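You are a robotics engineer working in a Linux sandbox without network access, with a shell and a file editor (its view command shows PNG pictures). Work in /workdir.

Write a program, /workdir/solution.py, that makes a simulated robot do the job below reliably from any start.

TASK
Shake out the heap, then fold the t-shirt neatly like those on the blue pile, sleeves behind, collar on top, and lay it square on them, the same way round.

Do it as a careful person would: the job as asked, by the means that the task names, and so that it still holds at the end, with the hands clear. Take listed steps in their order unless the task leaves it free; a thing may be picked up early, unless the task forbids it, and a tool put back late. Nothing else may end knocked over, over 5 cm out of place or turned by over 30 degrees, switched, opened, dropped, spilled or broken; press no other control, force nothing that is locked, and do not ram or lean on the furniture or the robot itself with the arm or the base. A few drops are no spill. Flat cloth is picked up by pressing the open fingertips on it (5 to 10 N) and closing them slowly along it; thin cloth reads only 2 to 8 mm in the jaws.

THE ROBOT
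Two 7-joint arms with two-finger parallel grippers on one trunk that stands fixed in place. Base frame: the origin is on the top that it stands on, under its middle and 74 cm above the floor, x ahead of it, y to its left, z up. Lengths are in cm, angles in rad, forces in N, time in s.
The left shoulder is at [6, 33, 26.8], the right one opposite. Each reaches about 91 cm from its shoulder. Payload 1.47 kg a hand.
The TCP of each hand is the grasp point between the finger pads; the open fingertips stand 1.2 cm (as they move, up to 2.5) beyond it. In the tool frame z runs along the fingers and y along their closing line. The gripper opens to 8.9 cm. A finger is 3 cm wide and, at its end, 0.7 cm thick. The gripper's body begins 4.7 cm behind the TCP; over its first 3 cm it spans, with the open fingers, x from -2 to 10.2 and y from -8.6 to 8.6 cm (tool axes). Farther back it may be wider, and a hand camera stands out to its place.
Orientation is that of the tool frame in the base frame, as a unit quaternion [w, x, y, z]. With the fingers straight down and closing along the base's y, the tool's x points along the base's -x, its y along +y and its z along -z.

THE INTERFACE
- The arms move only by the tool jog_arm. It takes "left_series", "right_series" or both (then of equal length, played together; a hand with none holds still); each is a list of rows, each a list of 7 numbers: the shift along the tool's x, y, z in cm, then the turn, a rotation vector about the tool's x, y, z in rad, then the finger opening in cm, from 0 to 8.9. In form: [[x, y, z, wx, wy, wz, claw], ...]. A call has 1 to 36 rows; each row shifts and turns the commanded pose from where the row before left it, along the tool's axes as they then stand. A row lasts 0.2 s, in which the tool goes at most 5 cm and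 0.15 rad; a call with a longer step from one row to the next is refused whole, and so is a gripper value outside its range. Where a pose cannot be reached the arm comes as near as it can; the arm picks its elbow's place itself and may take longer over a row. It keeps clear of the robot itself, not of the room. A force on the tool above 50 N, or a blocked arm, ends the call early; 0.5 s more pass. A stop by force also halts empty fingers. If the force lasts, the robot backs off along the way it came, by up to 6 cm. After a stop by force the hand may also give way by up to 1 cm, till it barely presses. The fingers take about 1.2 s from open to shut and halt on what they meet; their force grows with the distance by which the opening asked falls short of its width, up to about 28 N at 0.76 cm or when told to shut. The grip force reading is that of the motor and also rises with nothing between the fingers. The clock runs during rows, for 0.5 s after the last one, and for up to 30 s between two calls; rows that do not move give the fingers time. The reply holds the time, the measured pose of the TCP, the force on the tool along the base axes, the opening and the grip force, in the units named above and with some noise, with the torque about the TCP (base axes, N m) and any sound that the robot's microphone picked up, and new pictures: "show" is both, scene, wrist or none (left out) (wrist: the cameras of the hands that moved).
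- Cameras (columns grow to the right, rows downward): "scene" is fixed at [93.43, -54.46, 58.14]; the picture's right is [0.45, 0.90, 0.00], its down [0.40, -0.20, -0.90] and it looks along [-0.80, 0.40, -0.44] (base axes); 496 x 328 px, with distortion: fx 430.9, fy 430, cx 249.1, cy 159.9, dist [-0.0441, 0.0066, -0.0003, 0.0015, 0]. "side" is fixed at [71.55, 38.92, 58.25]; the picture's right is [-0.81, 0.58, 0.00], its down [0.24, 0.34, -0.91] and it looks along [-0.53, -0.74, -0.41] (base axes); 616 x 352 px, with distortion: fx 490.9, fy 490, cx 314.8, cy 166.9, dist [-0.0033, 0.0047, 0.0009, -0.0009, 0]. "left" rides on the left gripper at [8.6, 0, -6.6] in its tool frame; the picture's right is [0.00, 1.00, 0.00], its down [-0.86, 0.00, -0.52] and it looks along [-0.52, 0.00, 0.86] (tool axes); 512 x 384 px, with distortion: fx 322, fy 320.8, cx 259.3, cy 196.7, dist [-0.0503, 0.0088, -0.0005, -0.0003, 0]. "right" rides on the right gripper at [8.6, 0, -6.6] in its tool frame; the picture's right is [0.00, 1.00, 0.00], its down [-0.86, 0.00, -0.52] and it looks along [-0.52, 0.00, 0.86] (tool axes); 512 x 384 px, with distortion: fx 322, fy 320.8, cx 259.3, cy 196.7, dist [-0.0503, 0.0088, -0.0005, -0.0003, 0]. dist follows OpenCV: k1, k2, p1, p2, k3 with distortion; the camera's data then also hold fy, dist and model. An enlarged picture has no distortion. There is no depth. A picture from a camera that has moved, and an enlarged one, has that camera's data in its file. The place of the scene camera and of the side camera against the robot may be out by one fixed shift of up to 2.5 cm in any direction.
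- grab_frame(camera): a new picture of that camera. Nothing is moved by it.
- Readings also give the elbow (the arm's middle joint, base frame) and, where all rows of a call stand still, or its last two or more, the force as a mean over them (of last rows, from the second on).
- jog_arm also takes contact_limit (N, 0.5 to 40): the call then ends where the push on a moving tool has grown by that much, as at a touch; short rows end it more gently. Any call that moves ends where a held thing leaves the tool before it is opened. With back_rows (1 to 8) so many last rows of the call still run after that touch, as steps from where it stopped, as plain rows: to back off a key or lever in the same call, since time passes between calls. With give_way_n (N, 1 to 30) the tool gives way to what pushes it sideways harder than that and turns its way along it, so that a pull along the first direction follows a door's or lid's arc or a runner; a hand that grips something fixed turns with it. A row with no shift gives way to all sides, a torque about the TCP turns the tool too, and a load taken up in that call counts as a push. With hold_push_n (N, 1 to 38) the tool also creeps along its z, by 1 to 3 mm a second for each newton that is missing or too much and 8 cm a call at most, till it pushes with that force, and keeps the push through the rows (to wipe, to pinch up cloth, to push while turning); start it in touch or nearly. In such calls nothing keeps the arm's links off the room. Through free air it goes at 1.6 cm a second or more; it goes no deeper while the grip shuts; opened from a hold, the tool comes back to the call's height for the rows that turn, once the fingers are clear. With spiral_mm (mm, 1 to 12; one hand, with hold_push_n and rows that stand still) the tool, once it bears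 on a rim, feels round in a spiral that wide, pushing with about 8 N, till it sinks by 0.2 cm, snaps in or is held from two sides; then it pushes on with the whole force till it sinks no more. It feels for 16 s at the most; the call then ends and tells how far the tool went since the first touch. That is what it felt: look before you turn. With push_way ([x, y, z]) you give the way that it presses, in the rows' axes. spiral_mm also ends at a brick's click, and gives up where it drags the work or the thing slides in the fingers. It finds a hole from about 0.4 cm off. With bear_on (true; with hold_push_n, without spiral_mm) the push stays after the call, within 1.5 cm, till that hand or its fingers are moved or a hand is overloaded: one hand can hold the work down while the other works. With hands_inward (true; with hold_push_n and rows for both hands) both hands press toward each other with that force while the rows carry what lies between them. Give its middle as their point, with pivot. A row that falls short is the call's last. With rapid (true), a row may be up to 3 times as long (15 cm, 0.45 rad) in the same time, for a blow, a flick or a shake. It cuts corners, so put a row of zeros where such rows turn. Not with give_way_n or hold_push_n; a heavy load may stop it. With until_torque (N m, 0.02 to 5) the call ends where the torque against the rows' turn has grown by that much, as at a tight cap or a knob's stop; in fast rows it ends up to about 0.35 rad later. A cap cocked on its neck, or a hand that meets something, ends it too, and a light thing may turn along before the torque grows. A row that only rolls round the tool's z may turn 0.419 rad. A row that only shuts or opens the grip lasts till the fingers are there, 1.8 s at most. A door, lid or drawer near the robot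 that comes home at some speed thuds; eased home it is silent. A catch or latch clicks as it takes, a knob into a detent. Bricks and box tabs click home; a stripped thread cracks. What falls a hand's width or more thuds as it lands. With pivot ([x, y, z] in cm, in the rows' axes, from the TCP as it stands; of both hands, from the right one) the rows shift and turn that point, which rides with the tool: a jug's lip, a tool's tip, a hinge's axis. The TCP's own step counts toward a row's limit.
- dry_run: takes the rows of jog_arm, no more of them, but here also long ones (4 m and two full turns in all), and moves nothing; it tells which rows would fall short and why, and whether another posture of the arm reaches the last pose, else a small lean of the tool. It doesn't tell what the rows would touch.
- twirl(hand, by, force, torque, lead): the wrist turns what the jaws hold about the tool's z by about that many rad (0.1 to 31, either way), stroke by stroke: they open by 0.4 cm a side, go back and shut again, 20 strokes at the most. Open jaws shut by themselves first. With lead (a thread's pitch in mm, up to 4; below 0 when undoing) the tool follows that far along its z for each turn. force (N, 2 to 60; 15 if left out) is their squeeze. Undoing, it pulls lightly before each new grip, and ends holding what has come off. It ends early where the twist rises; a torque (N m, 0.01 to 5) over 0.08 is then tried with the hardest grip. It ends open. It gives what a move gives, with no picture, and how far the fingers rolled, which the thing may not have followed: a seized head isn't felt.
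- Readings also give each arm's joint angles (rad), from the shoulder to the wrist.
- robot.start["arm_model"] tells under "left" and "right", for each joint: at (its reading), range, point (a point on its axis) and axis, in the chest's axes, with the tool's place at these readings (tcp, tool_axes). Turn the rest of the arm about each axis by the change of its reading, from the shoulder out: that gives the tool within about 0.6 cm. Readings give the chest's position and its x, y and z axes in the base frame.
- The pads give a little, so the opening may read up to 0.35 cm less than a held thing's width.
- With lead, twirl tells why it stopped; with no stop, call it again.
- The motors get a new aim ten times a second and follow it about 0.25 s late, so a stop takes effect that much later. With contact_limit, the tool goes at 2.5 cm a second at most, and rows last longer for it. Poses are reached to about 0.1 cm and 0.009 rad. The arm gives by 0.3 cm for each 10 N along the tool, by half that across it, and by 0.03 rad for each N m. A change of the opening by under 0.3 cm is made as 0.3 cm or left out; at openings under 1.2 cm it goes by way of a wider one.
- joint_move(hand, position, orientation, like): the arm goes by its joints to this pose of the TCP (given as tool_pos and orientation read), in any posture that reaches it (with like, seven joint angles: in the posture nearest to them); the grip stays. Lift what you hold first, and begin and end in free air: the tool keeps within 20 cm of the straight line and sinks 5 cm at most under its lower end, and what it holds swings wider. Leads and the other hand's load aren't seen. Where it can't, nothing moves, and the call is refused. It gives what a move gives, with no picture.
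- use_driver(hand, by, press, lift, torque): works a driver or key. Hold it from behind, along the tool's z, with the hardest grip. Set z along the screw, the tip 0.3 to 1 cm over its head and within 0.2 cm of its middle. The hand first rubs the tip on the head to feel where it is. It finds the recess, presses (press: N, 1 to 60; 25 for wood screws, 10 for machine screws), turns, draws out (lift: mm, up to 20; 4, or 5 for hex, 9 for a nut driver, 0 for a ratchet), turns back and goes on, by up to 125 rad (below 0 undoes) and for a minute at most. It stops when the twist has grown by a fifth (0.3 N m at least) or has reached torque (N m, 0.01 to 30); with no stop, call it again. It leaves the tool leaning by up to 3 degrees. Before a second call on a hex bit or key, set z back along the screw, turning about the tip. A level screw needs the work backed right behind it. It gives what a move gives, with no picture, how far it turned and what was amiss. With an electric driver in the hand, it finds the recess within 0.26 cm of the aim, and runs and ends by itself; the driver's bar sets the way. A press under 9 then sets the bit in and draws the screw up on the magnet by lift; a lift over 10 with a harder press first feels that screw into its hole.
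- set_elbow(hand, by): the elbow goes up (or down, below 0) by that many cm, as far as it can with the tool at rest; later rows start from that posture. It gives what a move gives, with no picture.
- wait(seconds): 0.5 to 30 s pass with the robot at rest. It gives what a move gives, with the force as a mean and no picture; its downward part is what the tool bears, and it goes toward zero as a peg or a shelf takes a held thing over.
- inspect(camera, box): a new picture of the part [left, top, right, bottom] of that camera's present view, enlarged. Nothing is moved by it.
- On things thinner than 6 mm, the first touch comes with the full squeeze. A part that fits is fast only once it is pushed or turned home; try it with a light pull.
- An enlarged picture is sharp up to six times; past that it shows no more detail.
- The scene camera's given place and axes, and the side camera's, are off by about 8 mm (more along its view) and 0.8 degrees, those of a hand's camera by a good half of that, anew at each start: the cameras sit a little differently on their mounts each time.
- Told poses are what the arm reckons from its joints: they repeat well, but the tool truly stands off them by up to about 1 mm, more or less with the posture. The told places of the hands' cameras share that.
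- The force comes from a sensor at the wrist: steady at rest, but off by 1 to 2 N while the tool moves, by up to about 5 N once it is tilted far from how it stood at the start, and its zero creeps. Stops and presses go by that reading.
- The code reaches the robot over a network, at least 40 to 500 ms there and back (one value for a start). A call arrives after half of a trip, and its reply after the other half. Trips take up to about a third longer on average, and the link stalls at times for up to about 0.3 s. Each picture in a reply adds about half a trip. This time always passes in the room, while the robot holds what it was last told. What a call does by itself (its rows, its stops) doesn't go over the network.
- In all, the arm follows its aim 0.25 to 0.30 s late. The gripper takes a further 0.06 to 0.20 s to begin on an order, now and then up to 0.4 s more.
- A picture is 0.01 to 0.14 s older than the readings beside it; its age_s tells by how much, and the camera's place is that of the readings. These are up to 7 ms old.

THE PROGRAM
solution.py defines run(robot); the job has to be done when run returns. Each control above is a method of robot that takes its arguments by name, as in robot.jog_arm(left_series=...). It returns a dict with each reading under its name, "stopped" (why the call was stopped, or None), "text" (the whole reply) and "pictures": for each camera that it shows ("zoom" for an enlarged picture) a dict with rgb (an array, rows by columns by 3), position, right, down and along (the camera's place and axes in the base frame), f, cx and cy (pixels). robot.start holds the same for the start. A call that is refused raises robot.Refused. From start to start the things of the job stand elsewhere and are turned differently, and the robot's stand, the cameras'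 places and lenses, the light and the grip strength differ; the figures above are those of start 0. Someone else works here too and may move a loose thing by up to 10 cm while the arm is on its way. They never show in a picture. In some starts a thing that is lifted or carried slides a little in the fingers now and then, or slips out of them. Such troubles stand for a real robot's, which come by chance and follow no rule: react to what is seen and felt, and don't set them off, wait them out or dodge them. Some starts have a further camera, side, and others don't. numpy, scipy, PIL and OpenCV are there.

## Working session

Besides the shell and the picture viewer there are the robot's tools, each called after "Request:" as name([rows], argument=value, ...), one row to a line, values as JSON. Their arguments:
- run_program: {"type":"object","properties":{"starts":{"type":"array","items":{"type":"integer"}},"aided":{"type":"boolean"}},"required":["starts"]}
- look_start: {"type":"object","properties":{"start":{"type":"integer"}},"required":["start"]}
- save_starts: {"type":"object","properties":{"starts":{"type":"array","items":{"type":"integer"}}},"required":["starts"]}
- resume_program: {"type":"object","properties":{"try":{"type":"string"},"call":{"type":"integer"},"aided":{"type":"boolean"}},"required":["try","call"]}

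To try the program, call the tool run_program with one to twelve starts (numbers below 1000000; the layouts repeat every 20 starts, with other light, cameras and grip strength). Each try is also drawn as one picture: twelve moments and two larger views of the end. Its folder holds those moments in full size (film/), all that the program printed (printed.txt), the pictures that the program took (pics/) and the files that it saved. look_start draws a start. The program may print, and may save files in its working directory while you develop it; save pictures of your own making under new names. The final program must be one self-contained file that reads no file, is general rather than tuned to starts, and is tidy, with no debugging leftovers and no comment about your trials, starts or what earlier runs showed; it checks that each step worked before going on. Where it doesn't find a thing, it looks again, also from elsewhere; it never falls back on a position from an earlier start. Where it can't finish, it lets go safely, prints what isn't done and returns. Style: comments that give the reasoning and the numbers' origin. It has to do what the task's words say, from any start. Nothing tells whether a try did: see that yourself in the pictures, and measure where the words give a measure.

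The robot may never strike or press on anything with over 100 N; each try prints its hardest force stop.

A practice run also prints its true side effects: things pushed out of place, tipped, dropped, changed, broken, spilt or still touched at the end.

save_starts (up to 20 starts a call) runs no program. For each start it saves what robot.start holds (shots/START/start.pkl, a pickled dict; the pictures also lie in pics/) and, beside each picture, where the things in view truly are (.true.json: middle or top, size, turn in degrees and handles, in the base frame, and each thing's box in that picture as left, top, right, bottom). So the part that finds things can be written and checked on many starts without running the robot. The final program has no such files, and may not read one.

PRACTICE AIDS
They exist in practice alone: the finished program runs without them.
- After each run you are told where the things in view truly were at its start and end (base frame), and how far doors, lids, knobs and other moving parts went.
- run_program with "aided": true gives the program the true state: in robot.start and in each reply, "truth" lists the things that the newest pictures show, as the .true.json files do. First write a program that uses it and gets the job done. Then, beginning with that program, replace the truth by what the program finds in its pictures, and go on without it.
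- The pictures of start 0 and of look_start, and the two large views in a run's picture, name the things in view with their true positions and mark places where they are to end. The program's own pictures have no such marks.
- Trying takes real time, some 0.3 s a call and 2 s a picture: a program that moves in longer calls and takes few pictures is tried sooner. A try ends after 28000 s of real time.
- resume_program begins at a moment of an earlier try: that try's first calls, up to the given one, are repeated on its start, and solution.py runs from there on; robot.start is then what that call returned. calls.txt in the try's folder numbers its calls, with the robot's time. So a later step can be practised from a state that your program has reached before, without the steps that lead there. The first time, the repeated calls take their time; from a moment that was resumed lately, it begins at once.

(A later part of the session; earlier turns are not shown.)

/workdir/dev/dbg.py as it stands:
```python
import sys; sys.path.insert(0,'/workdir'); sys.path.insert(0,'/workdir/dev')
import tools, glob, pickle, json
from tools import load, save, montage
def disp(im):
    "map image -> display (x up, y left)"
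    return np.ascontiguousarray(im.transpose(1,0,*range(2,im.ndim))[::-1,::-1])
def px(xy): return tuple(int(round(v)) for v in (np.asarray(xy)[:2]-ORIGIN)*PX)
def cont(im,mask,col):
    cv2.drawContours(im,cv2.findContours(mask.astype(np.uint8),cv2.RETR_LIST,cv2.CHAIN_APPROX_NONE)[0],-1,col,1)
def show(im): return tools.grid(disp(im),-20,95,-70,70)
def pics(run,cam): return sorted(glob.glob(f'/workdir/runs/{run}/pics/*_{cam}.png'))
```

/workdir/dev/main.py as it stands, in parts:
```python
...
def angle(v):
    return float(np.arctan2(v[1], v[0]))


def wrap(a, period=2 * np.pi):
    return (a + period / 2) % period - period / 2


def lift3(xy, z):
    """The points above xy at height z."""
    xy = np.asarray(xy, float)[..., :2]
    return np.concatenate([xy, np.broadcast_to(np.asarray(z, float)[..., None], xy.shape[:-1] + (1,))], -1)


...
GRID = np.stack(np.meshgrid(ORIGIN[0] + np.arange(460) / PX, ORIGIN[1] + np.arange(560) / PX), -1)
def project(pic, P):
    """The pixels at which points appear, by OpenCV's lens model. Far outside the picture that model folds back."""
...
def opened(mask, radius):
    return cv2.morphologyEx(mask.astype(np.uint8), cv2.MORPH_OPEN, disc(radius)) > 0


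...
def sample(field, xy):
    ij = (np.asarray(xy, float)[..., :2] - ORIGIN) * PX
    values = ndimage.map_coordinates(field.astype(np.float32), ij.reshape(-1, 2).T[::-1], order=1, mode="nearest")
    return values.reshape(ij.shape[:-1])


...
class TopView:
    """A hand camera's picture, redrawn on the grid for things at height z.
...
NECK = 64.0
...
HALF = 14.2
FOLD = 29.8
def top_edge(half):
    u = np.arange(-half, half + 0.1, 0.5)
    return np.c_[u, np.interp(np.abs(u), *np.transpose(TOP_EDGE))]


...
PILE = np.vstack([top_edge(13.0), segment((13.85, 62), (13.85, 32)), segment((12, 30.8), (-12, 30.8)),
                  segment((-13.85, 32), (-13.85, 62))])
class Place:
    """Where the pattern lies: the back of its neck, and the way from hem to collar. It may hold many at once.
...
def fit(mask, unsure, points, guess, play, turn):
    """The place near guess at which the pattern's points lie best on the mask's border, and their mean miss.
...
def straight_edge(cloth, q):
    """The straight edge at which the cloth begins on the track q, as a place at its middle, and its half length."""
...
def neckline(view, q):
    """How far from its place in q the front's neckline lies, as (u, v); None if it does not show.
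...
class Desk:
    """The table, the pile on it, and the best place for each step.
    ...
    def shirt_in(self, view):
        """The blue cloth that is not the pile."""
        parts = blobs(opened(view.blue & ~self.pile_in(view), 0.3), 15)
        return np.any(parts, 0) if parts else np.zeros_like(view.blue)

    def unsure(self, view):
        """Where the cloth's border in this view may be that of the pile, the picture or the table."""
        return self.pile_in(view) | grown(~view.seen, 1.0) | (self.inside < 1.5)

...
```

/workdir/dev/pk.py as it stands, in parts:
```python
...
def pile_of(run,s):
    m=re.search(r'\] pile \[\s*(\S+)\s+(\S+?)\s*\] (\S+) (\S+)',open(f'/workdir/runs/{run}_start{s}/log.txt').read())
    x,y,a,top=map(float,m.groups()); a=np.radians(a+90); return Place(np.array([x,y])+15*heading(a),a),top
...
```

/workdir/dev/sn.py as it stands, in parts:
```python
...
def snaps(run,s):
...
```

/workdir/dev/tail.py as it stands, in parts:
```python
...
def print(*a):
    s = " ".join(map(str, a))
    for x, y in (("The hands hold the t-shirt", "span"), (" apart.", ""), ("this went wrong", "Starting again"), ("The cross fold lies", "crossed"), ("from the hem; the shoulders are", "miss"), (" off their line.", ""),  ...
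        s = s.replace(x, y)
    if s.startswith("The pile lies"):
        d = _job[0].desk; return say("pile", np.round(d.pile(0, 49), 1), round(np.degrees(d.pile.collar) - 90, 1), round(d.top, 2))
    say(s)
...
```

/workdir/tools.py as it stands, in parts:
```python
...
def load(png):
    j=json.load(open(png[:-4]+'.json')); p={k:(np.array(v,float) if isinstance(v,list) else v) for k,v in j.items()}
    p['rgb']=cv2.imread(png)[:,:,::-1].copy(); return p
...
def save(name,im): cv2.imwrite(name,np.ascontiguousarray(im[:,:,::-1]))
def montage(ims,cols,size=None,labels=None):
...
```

View /workdir/runs/026_start4/film.png

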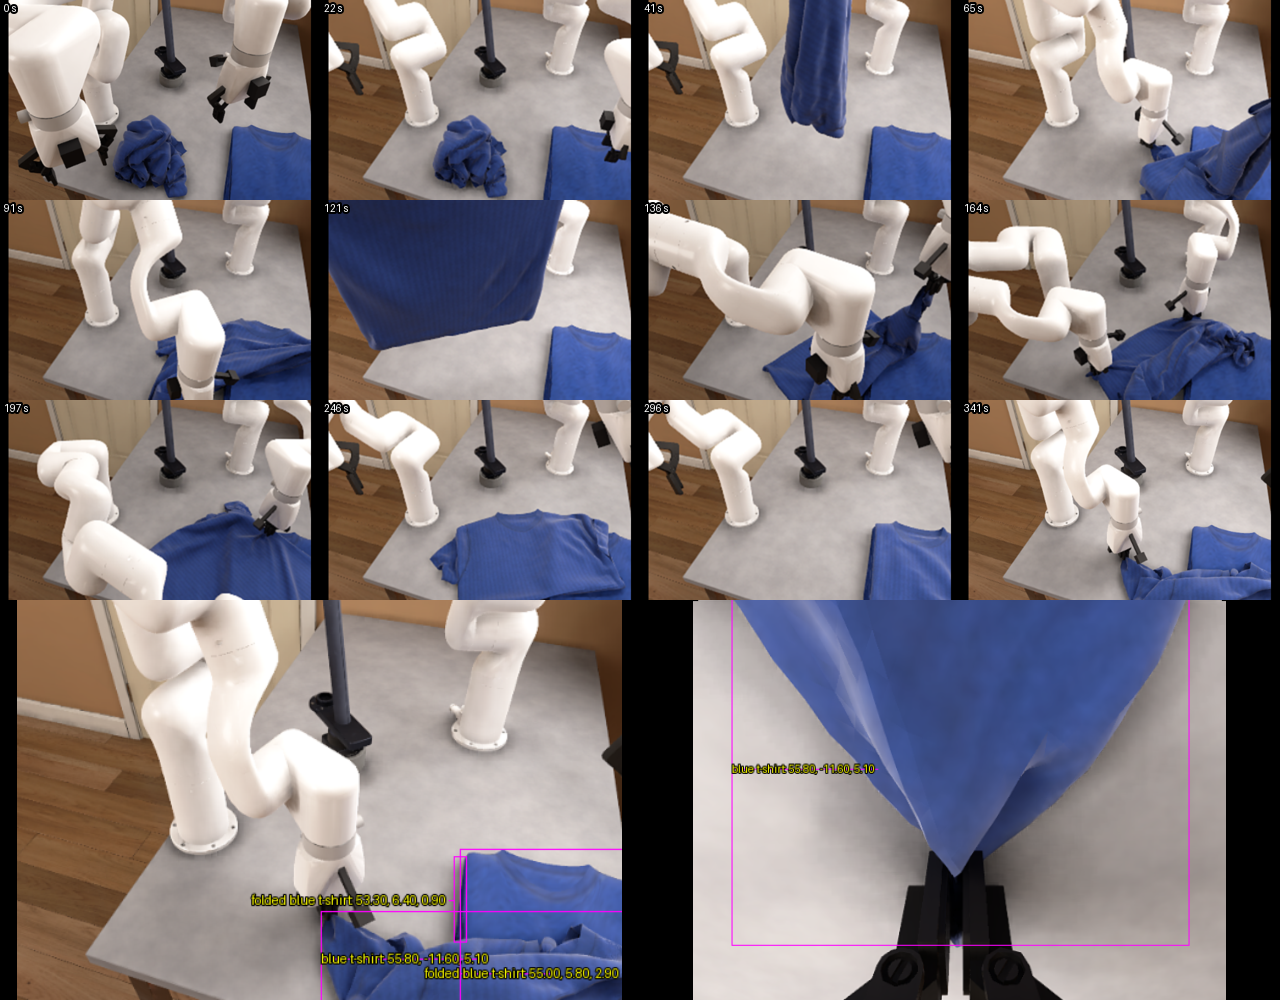

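View /workdir/runs/026_start14/film.png

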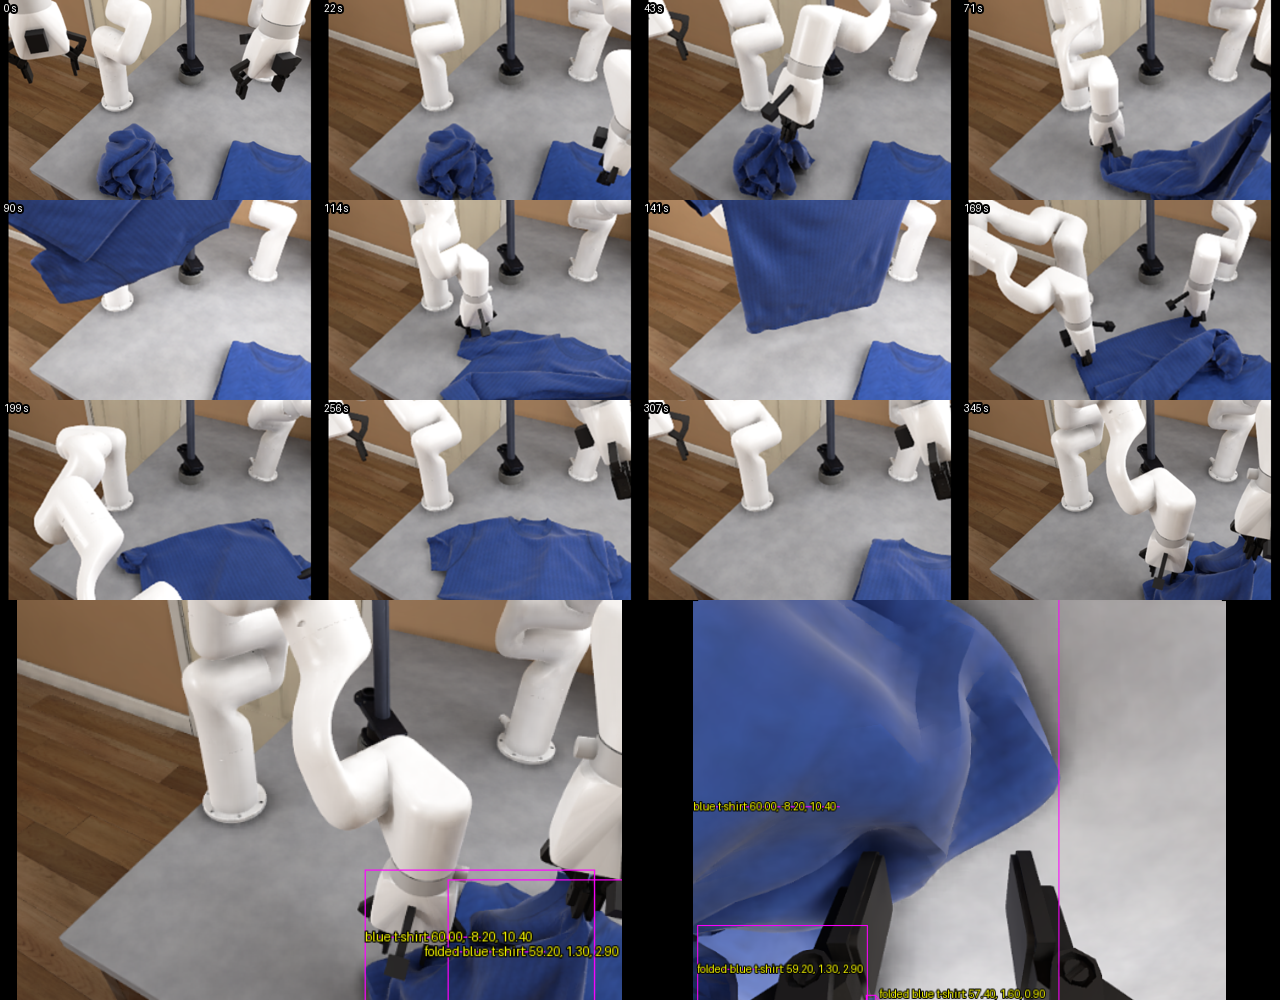

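```bash
cd /workdir/dev; cat pk.py; grep -n " T " ../runs/026_start4/log.txt | sed -n '8,14p' | cut -c1-200; grep -n " T " ../runs/026_start14/log.txt | sed -n '8,14p'| cut -c1-200; ls ../runs/026_start4/pics
```

```text
exec(open('/workdir/dev/sn.py').read().split("if __name__")[0])
# pk.py RUN:S ... : last package picture, in the pile's frame, with the pile's outline and +-2.5 cm
def pile_of(run,s):
    m=re.search(r'\] pile \[\s*(\S+)\s+(\S+?)\s*\] (\S+) (\S+)',open(f'/workdir/runs/{run}_start{s}/log.txt').read())
    x,y,a,top=map(float,m.groups()); a=np.radians(a+90); return Place(np.array([x,y])+15*heading(a),a),top
ims=[];labs=[]
for arg in sys.argv[1:]:
    run,s=arg.split(':'); q,top=pile_of(run,s)
    T=[float(m[1]) for m in re.finditer(r'\[t ([\d.]+) w \d+\] final',open(f'/workdir/runs/{run}_start{s}/log.txt').read())]
    for t in T:
        f=[f for tt,f,C in snaps(run,s) if abs(tt-t)<0.3][0]; p=load(f)
        u,v=np.meshgrid(np.arange(-22,22,0.1),np.arange(72,22,-0.1))
        at=project(p,lift3(q(u[...,None],v[...,None]),top+1.5)).astype(np.float32)
        im=cv2.remap(p['rgb'],at[...,0],at[...,1],cv2.INTER_CUBIC); im=np.clip((im.astype(float)-30)*1.35,0,255).astype(np.uint8)
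        P=lambda a:np.round(np.c_[(a[:,0]+22)*10,(72-a[:,1])*10]).astype(np.int32)
        cv2.polylines(im,[P(PILE)],True,(255,255,0),1); cv2.line(im,(220,60),(220,100),(255,0,0),1)
        cv2.polylines(im,[P(np.array([(-16.3,28.3),(16.3,28.3),(16.3,68.7),(-16.3,68.7)]))],True,(255,0,0),1)
        ims.append(im); labs.append(arg)
save('/workdir/v/o.jpg',montage(ims,min(4,len(ims)),(440,500),labs))
18:[t 246.1 w 1744] T l [[18.1, -22.8, 0.2], [39.3, 18.9, 0.4], [41.6, 19.6, 5.6], [26.5, -33.4, 1.0]] [22.4, -0.5, 0.2] 0.5 7.9 | l [53, 2, 42] o8.89 r [36, -53, 42] o8.89 q3 -0.8 -0.7
19:[t 248.3 w 1747] T l [[18.1, -22.8, 0.2], [39.3, 18.9, 0.4], [41.6, 19.6, 5.6], [26.5, -33.4, 1.0]] [22.4, -0.5, 0.2] 0.5 7.9 | l [33, -14, 42] o8.89 r [36, -53, 42] o8.89 q3 -0.7 -0.7
22:[t 289.6 w 2026] T l [[42.2, 10.4, 4.1], [48.7, 9.6, 4.2], [51.3, 4.5, 4.0], [56.8, 10.6, 5.3]] [43.8, 17.8, 4.1] 0.28 8.7 | l [53, 2, 42] o8.86 r [36, -53, 42] o8.89 q3 -0.2 -0.7
25:[t 294.8 w 2031] T l [[42.2, 10.4, 4.1], [48.7, 9.6, 4.2], [51.3, 4.5, 4.0], [56.8, 10.6, 5.3]] [43.8, 17.8, 4.1] 0.28 8.7 | l [53, 2, 42] o8.86 r [36, -53, 42] o8.89 q3 -0.1 -0.7
28:[t 329.4 w 2277] T r [[30.2, -21.4, 1.1], [47.1, -12.2, 1.1], [55.6, -9.7, 6.2], [45.6, -19.2, 4.7]] [56.5, 3.0, 16.0] 0.18 26.4 | l [61, -2, 28] o0.35 r [33, -17, 36] o8.89 q3 0.1 -0.1
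18:[t 258.0 w 1680] T l [[22.1, -27.4, 0.2], [41.9, 12.9, 0.2], [44.9, 16.1, 3.9], [26.9, -37.3, 1.2]] [25.9, -3.0, 0.8] 0.51 7.1 | l [57, -2, 42] o8.84 r [36, -53, 42] o8.87 q3 -0.2 -0.7
19:[t 261.3 w 1684] T l [[22.1, -27.4, 0.2], [41.9, 12.9, 0.2], [44.9, 16.1, 3.9], [26.9, -37.3, 1.2]] [25.9, -3.0, 0.8] 0.51 7.1 | l [36, -17, 42] o8.84 r [36, -53, 42] o8.87 q3 -0.1 -0.7
22:[t 299.2 w 1938] T l [[47.9, 4.7, 5.0], [50.5, 6.8, 4.2], [53.0, -2.0, 4.0], [58.0, 3.8, 6.0]] [48.6, 13.6, 4.1] 0.27 8.0 | l [57, -2, 42] o8.87 r [36, -53, 42] o8.87 q3 -0.3 -0.7
25:[t 305.6 w 1944] T l [[47.9, 4.7, 5.0], [50.5, 6.8, 4.2], [53.0, -2.0, 4.0], [58.0, 3.8, 6.0]] [48.6, 13.6, 4.1] 0.27 8.0 | l [57, -2, 42] o8.87 r [36, -53, 42] o8.87 q3 -0.3 -0.7
28:[t 339.8 w 2161] T r [[52.9, -4.8, 4.1], [61.6, 0.8, 9.2], [62.1, -4.7, 4.0], [54.4, -14.7, 1.2]] [56.2, 0.0, 17.3] 0.12 26.7 | l [61, -3, 28] o0.36 r [33, -18, 36] o8.87 q3 0.2 -0.1
000_left.json
000_left.png
000_right.json
000_right.png
000_scene.json
000_scene.png
000_side.json
000_side.png
004_left.json
004_left.png
005_right.json
005_right.png
007_left.json
007_left.png
015_left.json
015_left.png
028_right.json
028_right.png
045_right.json
045_right.png
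061_right.json
061_right.png
098_left.json
098_left.png
100_left.json
100_left.png
112_left.json
112_left.png
115_left.json
115_left.png
128_right.json
128_right.png
```

```bash
cd /workdir/dev; sed -i 's/    for t in T:/    for t in T[:1]:/' pk.py; sed -i 's/min(4,len(ims))/min(3,len(ims))/' pk.py; python3 pk.py 026:14 026:4 026:3 026:10 026:13 026:16
```

```text
(no output)
```

View /workdir/v/o.jpg

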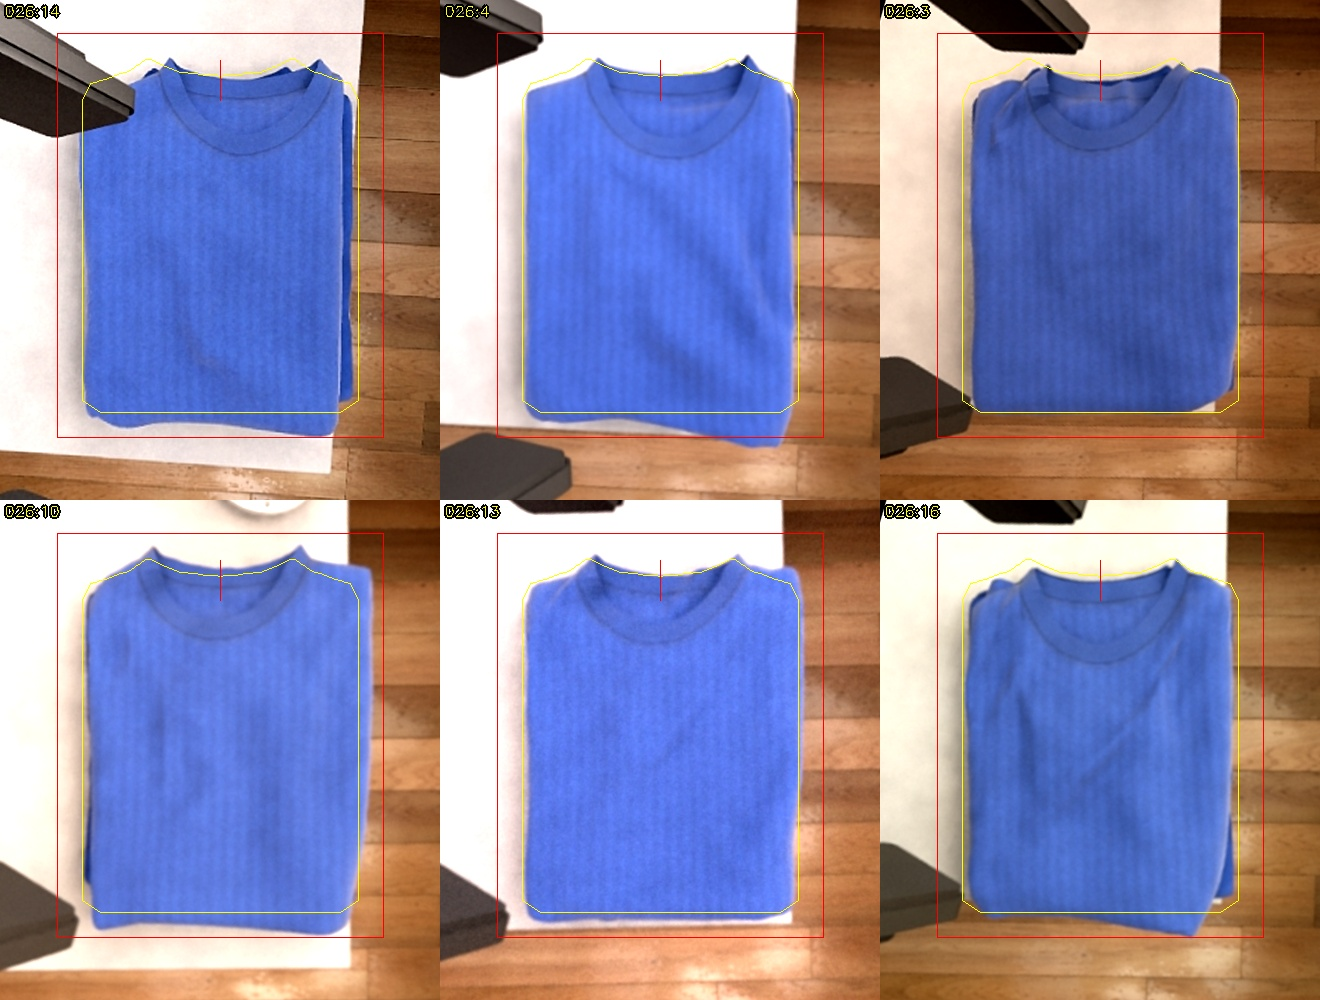

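```bash
cd /workdir/dev; cat sn.py; cat > cf.py <<'E'
exec(open('/workdir/dev/sn.py').read().split("if __name__")[0])
exec(open('/workdir/dev/pk.py').read().split("ims=[]")[0].split('\n',1)[1])
# cf.py RUN:S ... : the crossed t-shirt in its own frame
ims=[];labs=[]
for arg in sys.argv[1:]:
    run,s=arg.split(':'); pile,top=pile_of(run,s)
    log=open(f'/workdir/runs/{run}_start{s}/log.txt').read()
    T=[float(m[1]) for m in re.finditer(r'\[t ([\d.]+) w \d+\] crossed',log)]
    t=T[-1]
    tt,f,C=[x for x in snaps(run,s) if abs(x[0]-t)<0.3][0]; p=load(f)
    view=TopView(p,0.5); desk=Desk(np.ones(GRID.shape[:2],bool),pile,top); cloth=desk.shirt_in(view)
    C=np.array(C); H0,H1=C[0,:2],C[1,:2]; neck=C[4,:2]
    q=Place(neck,angle(H1-H0)+np.pi/2)
    if (neck-GRID[cloth].mean(0))@q.up<0: q=Place(neck,q.collar+np.pi)
    crease,half=straight_edge(cloth,Place(q(0,FOLD),q.collar-np.pi))
    guess=Place(q.neck,crease.collar+np.pi)
    q,miss=fit(cloth,desk.unsure(view),top_edge(14.0),guess,5.0,0.05)
    q2,miss2=fit(cloth,desk.unsure(view),top_edge(19.0),guess,5.0,0.15)
    fo=[NECK-(crease.neck-q(u,NECK))@crease.up for u in(-HALF,HALF)]
    loc=lambda p:np.round([(p[:2]-q.neck)@q.across,(p[:2]-q.neck)@q.up+NECK],1)
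    print(arg,'skew q %.1f free %.1f'%(np.degrees(wrap(q.collar-crease.collar-np.pi)),np.degrees(wrap(q2.collar-crease.collar-np.pi))),'fold',np.round(fo,1),'neckline',neckline(view,q),'true neck',loc(C[4]),'H',loc(C[0]),loc(C[1]),'to pile',round(np.degrees(wrap(pile.collar-q.collar))))
    u,v=np.meshgrid(np.arange(-40,40,0.125),np.arange(72,22,-0.125))
    at=project(p,lift3(q(u[...,None],v[...,None]),0.5)).astype(np.float32)
    im=cv2.remap(p['rgb'],at[...,0],at[...,1],cv2.INTER_CUBIC); im=np.clip((im.astype(float)-30)*1.35,0,255).astype(np.uint8)
    P=lambda a:np.round(np.c_[(a[:,0]+40)*8,(72-a[:,1])*8]).astype(np.int32)
    cv2.polylines(im,[P(PILE)],True,(255,255,0),1)
    for c in (C[0],C[1],C[4]): cv2.circle(im,tuple(map(int,P(loc(c)[None])[0])),3,(255,0,0),-1)
    ims.append(im); labs.append(arg)
save('/workdir/v/o.jpg',montage(ims,2,(640,400),labs))
E
python3 cf.py 026:14 026:4 026:3 026:10 026:13 026:16
```

```text
exec(open('/workdir/dev/main.py').read()); exec(open('/workdir/dev/dbg.py').read())
import re,ast
def snaps(run,s):
    F=sorted(pics(f'{run}_start{s}','left')+pics(f'{run}_start{s}','right'))[2:]; out=[]
    for l in open(f'/workdir/runs/{run}_start{s}/log.txt'):
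        m=re.match(r'\[t ([\d.]+) w \d+\] T (\w) (\[\[.*?\]\]) (\[.*?\]) .*\| l (\[.*?\]) o(\S+) r (\[.*?\]) o(\S+)',l)
        if m: out.append((float(m[1]),m[2],np.array(ast.literal_eval(m[3])+[ast.literal_eval(m[4])])))
    res=[];k=0
    for t,h,C in out:
        while k<len(F) and not F[k].split('_')[-1].startswith(h): k+=1
        res.append((t,F[k],C)); k+=1
    return res
def marked(f,C):
    p=load(f); im=p['rgb'].copy()
    for n,c in zip(['H0','H1','S0','S1','N'],C):
        uv=project(p,c).astype(int); cv2.circle(im,tuple(map(int,uv)),4,(255,0,0),-1); cv2.putText(im,n,(int(uv[0])+5,int(uv[1])),0,.6,(255,255,0),2)
    return im
if __name__=='__main__':
    cols,w,run=int(sys.argv[1]),int(sys.argv[2]),sys.argv[3]; ims=[];labs=[]
    for a in sys.argv[4:]:
        s,ts=a.split(':'); S=snaps(run,s)
        for t in ts.split(','):
            lo,hi=(map(float,t.split('-')) if '-' in t else (float(t)-1.1,float(t)+1.1))
            for tt,f,C in S:
                if lo<=tt<=hi: ims.append(marked(f,C)); labs.append(f'{s} t{tt:.0f}')
    save('/workdir/v/o.jpg',montage(ims,cols,(w,w*3//4),labs))
026:14 skew q 2.7 free 2.2 fold [29.1 27.8] neckline [ 2.5 -1. ] true neck [ 1.  64.9] H [-22.7  57.9] [22.2 57.1] to pile -15
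026:4 skew q 3.3 free 3.9 fold [29.1 27.5] neckline [-0.25 -0.75] true neck [ 0. 65.] H [-22.3  60.7] [24.3 56.6] to pile -20
026:3 skew q -0.0 free -0.1 fold [31.6 31.6] neckline [0.   0.25] true neck [ 0.2 65.5] H [-25.9  59.1] [17.5 65.7] to pile 10
026:10 skew q 1.2 free 1.6 fold [29.  28.5] neckline [0. 0.] true neck [-1.1 64.5] H [-27.2  56.9] [18.8 60.1] to pile -3
026:13 skew q -0.6 free -0.4 fold [29.5 29.8] neckline [-0.25  0.  ] true neck [-0.5 64.6] H [-25.7  57.9] [17.7 61.4] to pile 3
026:16 skew q 3.3 free 3.7 fold [31.5 29.9] neckline [-1.25 -0.5 ] true neck [ 0.1 64.8] H [-20.3  61.5] [24.6 59.4] to pile 8
```

View /workdir/v/o.jpg

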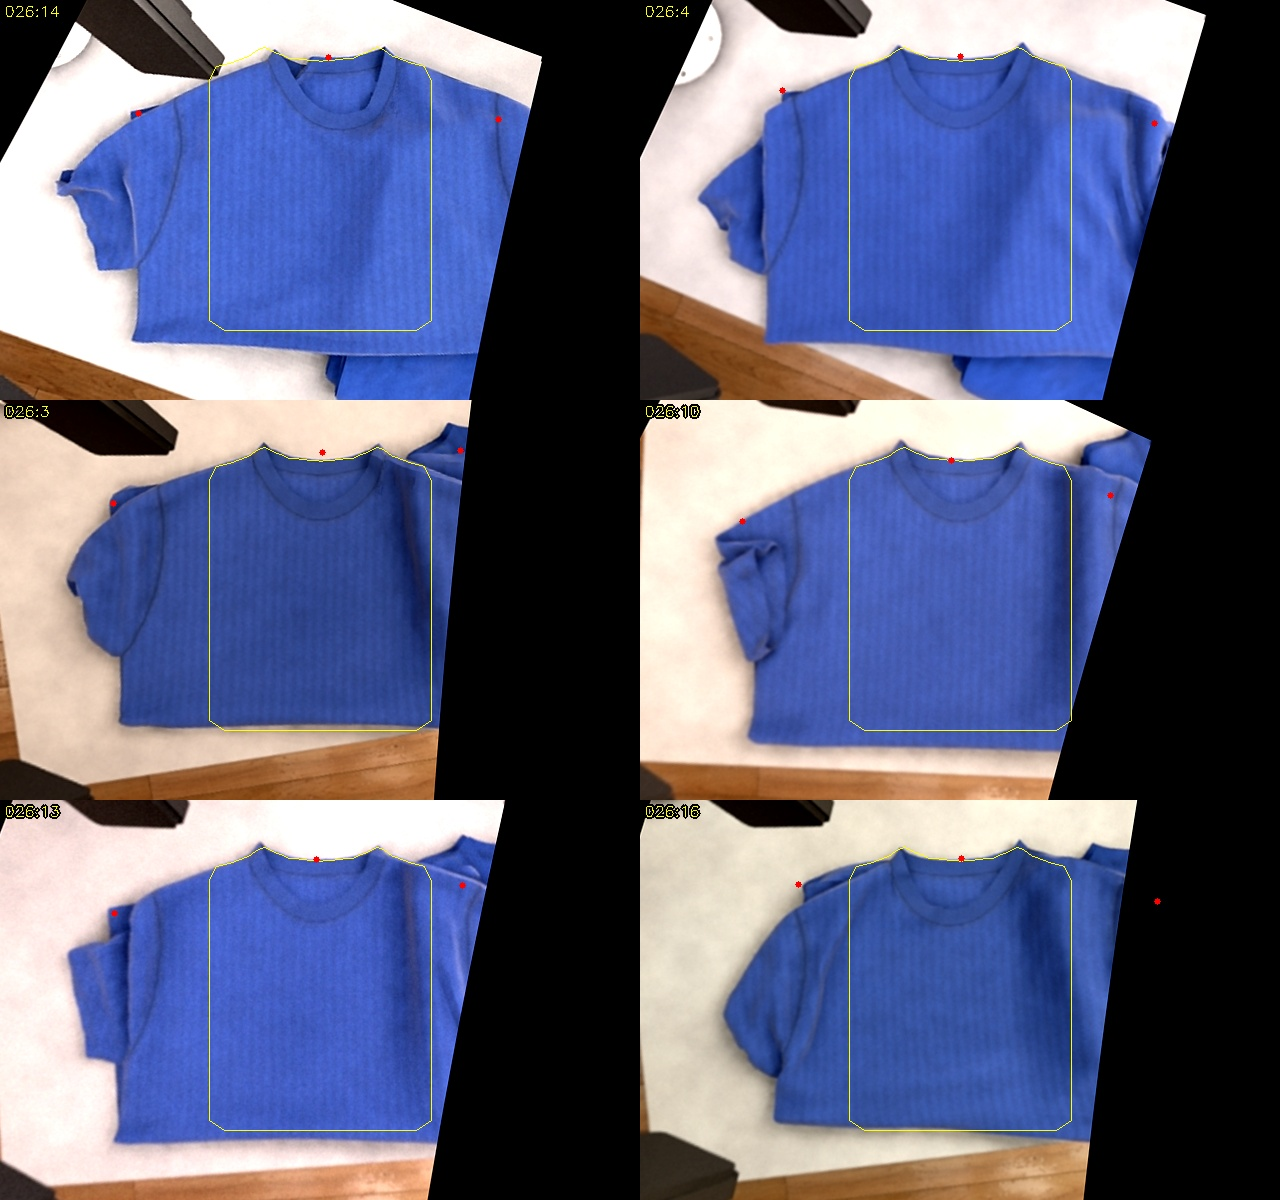

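```bash
cd /workdir/dev; cat > pk2.py <<'E'
exec(open('/workdir/dev/sn.py').read().split("if __name__")[0])
exec(open('/workdir/dev/pk.py').read().split("ims=[]")[0].split('\n',1)[1])
ims=[];labs=[]
for arg in sys.argv[1:]:
    run,s=arg.split(':'); q,top=pile_of(run,s)
    for tt,f,C in snaps(run,s)[-2:]:
        p=load(f); e=p['position']; print(arg,'eye u v z',np.round([(e[:2]-q.neck)@q.across,(e[:2]-q.neck)@q.up+64,e[2]],1))
        u,v=np.meshgrid(np.arange(-20,20,0.0625),np.arange(42,24,-0.0625))
        at=project(p,lift3(q(u[...,None],v[...,None]),top+1.5)).astype(np.float32)
        im=cv2.remap(p['rgb'],at[...,0],at[...,1],cv2.INTER_CUBIC); im=np.clip((im.astype(float)-30)*1.35,0,255).astype(np.uint8)
        P=lambda a:np.round(np.c_[(a[:,0]+20)*16,(42-a[:,1])*16]).astype(np.int32)
        cv2.polylines(im,[P(PILE)],True,(255,255,0),1)
        cv2.polylines(im,[P(np.array([(-16.3,28.3),(16.3,28.3),(16.3,68.7),(-16.3,68.7)]))],True,(255,0,0),1)
        ims.append(im); labs.append(arg)
save('/workdir/v/o.jpg',montage(ims,2,(640,288),labs))
E
python3 pk2.py 026:3 026:10 026:13 026:16; python3 - <<'E'
import json,glob
f=sorted(glob.glob('/workdir/shots/*/pics/*left*.true.json'))[0]; print(open(f).read()[:1500])
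E
```

```text
026:3 eye u v z [ 0.1 48.1 51.9]
026:3 eye u v z [-0.1 21.  38. ]
026:10 eye u v z [ 0.1 48.  52.1]
026:10 eye u v z [ 0.  20.9 38.2]
026:13 eye u v z [-0.  48.1 52. ]
026:13 eye u v z [-0.1 21.  38.1]
026:16 eye u v z [ 0.1 48.  52. ]
026:16 eye u v z [-0.1 21.1 38. ]
{"time_s": 0.0, "things": [{"name": "blue t-shirt", "centre": [33.0, -25.4, 4.4], "corners": [[34.7, -36.8, 0.3], [47.8, -19.1, 0.7], [30.0, -12.6, 0.9], [23.2, -26.5, 6.2]], "top_z": 14.5, "own_corners": [[40.4, -31.2, 0.5], [30.9, -26.1, 0.2], [47.7, -21.5, 1.2], [33.9, -34.5, 0.1]], "lies_open": 0.12, "neck": [27.1, -15.4, 0.4], "box": [-7, -3, 125, 121]}, {"name": "folded blue t-shirt", "centre": [56.6, 3.1, 2.9], "size": [28.6, 37.2, 2.0], "yaw": 46.0, "tilt": 0, "foot_top_z": [2.0, 3.9], "box": [131, 5, 474, 319]}, {"name": "folded blue t-shirt", "centre": [55.0, 3.9, 0.9], "size": [28.6, 37.2, 2.0], "yaw": 44.0, "tilt": 0, "foot_top_z": [-0.4, 2.2], "box": [131, -4, 465, 207]}]}
```

View /workdir/v/o.jpg

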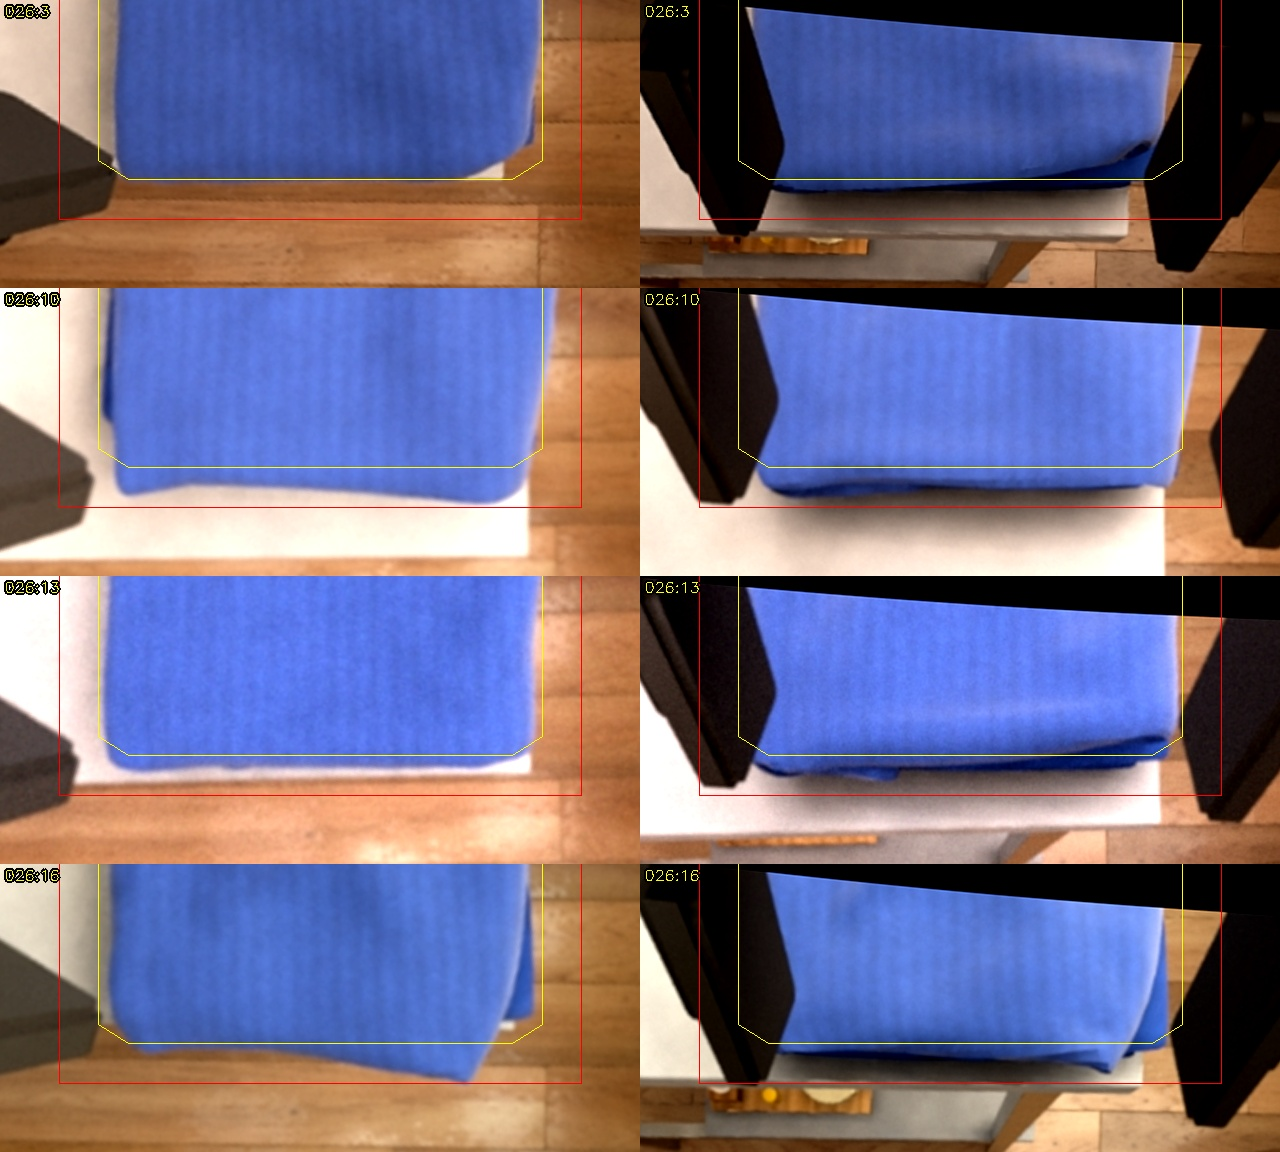

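```bash
cd /workdir/dev; cat > cf2.py <<'E'
exec(open('/workdir/dev/sn.py').read().split("if __name__")[0])
exec(open('/workdir/dev/pk.py').read().split("ims=[]")[0].split('\n',1)[1])
ims=[];labs=[]
for arg in sys.argv[1:]:
    run,s=arg.split(':'); pile,top=pile_of(run,s)
    log=open(f'/workdir/runs/{run}_start{s}/log.txt').read()
    T=[float(m[1]) for m in re.finditer(r'\[t ([\d.]+) w \d+\] crossed',log)]
    F=[float(m[1]) for m in re.finditer(r'\[t ([\d.]+) w \d+\] final',log)]
    if not F: continue
    t=T[-1]; S=snaps(run,s)
    tt,f,C=[x for x in S if abs(x[0]-t)<0.3][0]; p=load(f)
    view=TopView(p,0.5); desk=Desk(np.ones(GRID.shape[:2],bool),pile,top); cloth=desk.shirt_in(view)
    C=np.array(C); H0,H1=C[0,:2],C[1,:2]; neck=C[4,:2]
    q=Place(neck,angle(H1-H0)+np.pi/2)
    if (neck-GRID[cloth].mean(0))@q.up<0: q=Place(neck,q.collar+np.pi)
    crease,half=straight_edge(cloth,Place(q(0,FOLD),q.collar-np.pi))
    guess=Place(q.neck,crease.collar+np.pi)
    q,miss=fit(cloth,desk.unsure(view),top_edge(14.0),guess,5.0,0.05)
    out=[]
    for W in (6,10):
        hv=TopView(p,0.5+top*np.clip(1-desk.off_pile/W,0,1)); cl=opened(hv.blue&(desk.off_pile>2),0.3)
        c2,h2=straight_edge(cl,Place(q(0,FOLD),q.collar-np.pi)); out.append(np.degrees(wrap(c2.collar+np.pi-q.collar)))
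    hv=TopView(p,0.5); cl=opened(hv.blue&(desk.off_pile>8),0.3)
    c3,h3=straight_edge(cl,Place(q(0,FOLD),q.collar-np.pi)); out.append(np.degrees(wrap(c3.collar+np.pi-q.collar)))
    fold=NECK-(crease.neck-q(-HALF,NECK))@crease.up
    # final
    tt,f,C2=[x for x in S if abs(x[0]-F[0])<0.3][0]; fv=TopView(load(f),top+1.5)
    v=np.arange(24,40,0.1); ed=[]
    for u in (-11,-5,0,5,10):
        b=sample(fv.blue,pile(u,v[:,None]))>0.5; ed.append(v[b.argmax()])
    u=np.arange(-20,20,0.1); sd=[]
    for vv in (36,48,58):
        b=sample(fv.blue,pile(u[:,None],vv))>0.5; sd.append((round(u[b.argmax()],1),round(u[::-1][b[::-1].argmax()],1)))
    print(arg,'T' if pile.up[1]>.35 else 'S','crease-q %.1f'%np.degrees(wrap(crease.collar+np.pi-q.collar)),'corr',np.round(out,1),'h %.0f %.0f'%(half,h3),'fold %.1f'%fold,'nl',neckline(view,q),'| final nl',neckline(fv,pile),'bot',np.round(ed,1),'ang %.1f'%np.degrees(np.arctan((ed[-1]-ed[0])/21)),'sides',*['%.1f/%.1f'%x for x in sd])
E
python3 cf2.py 026:{14,4,3,10,13,16} 025:{0,9,2,15} 024:{0,14,15,2,8,9} 023:{0,12,15,2,8,9} 2>&1
```

```text
026:14 T crease-q -2.7 corr [-2.3 -1.1 -2.3] h 12 8 fold 29.1 nl [ 2.5 -1. ] | final nl [ 2.5  -0.25] bot [29.7 29.9 29.9 29.1 28.6] ang -3.0 sides -13.6/13.1 -13.5/13.0 -10.5/13.1
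026:4 T crease-q -3.3 corr [-1.7 -0.6 -1.1] h 11 8 fold 29.1 nl [-0.25 -0.75] | final nl [ 1.25 -0.5 ] bot [31.  30.3 29.6 28.6 27.6] ang -9.2 sides -13.3/13.0 -13.3/13.0 -13.3/13.3
026:3 S crease-q 0.0 corr [0.6 1.1 0.6] h 20 16 fold 31.6 nl [0.   0.25] | final nl [-0.5   0.25] bot [30.9 30.8 31.  30.9 31.6] ang 1.9 sides -12.7/12.9 -12.6/13.6 -12.7/13.4
026:10 S crease-q -1.2 corr [-1.1 -0.6 -1.1] h 19 16 fold 29.0 nl [0. 0.] | final nl [-0.5   1.25] bot [29.3 29.9 29.5 29.1 28.7] ang -1.6 sides -13.5/13.5 -12.7/14.7 -13.2/14.7
026:13 S crease-q 0.6 corr [0.6 1.7 1.7] h 19 16 fold 29.5 nl [-0.25  0.  ] | final nl [-0.5  1. ] bot [29.9 30.3 30.2 30.3 30.2] ang 0.8 sides -13.5/12.9 -13.1/13.9 -13.3/14.1
026:16 S crease-q -3.3 corr [-2.9 -2.3 -2.3] h 18 15 fold 31.5 nl [-1.25 -0.5 ] | final nl [-0.25 -1.  ] bot [30.5 30.7 30.1 29.3 30. ] ang -1.4 sides -13.0/13.1 -13.1/12.8 -13.0/12.9
025:0 T crease-q 2.8 corr [2.9 5.1 2.9] h 11 8 fold 29.2 nl [0.25 0.25] | final nl [1.5  0.25] bot [30.2 30.9 30.6 30.  28.9] ang -3.5 sides -12.9/13.2 -12.9/12.9 -13.1/13.0
025:9 T crease-q 2.1 corr [4.  5.7 4. ] h 11 8 fold 28.3 nl [-0.25  0.25] | final nl [-0.25  0.5 ] bot [29.2 30.3 30.5 30.1 29.1] ang -0.3 sides -14.1/13.2 -14.6/13.0 -15.2/13.3
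025:2 S crease-q 3.3 corr [2.9 4.  2.9] h 20 15 fold 30.5 nl [0. 0.] | final nl [ 0.25 -0.25] bot [30.5 30.9 31.1 31.4 31.9] ang 3.8 sides -13.9/13.1 -13.5/13.9 -13.6/14.3
025:15 S crease-q 0.9 corr [1.7 2.3 1.7] h 18 14 fold 30.7 nl [-0.25  0.  ] | final nl [1. 0.] bot [30.3 30.5 30.9 30.8 31.7] ang 3.8 sides -13.4/13.1 -12.8/14.9 -13.4/15.1
024:0 T crease-q -0.7 corr [0.  2.3 0. ] h 11 8 fold 29.1 nl [ 0.  -0.5] | final nl [ 1.5 -0.5] bot [29.5 29.5 29.6 29.1 28.3] ang -3.3 sides -13.3/13.3 -12.7/13.0 -12.9/13.2
024:14 T crease-q -2.1 corr [-1.7  0.  -1.7] h 12 8 fold 29.9 nl [1.   1.75] | final nl [ 1.25 -1.  ] bot [31.2 27.7 24.9 24.  24.4] ang -17.9 sides -13.1/13.1 -13.2/13.0 -11.3/13.1
024:15 S crease-q 2.7 corr [3.4 4.  3.4] h 19 14 fold 30.0 nl [0. 0.] | final nl [-0.25  0.5 ] bot [28.8 26.2 24.6 27.1 31.2] ang 6.5 sides -14.6/13.1 -12.8/13.2 -13.2/13.3
024:2 S crease-q 2.2 corr [2.9 4.  2.9] h 19 15 fold 30.0 nl [-0.5  0.5] | final nl [-0.75  1.5 ] bot [28.  24.7 24.  24.  24.1] ang -10.5 sides -15.9/12.9 -13.6/13.0 -13.9/13.2
024:8 S crease-q -3.3 corr [-2.9 -2.9 -2.9] h 17 16 fold 30.6 nl [-0.5  -0.75] | final nl [-1.5 -0.5] bot [30.4 29.9 29.4 29.2 30.1] ang -0.8 sides -13.5/13.4 -13.7/13.7 -14.0/13.7
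```

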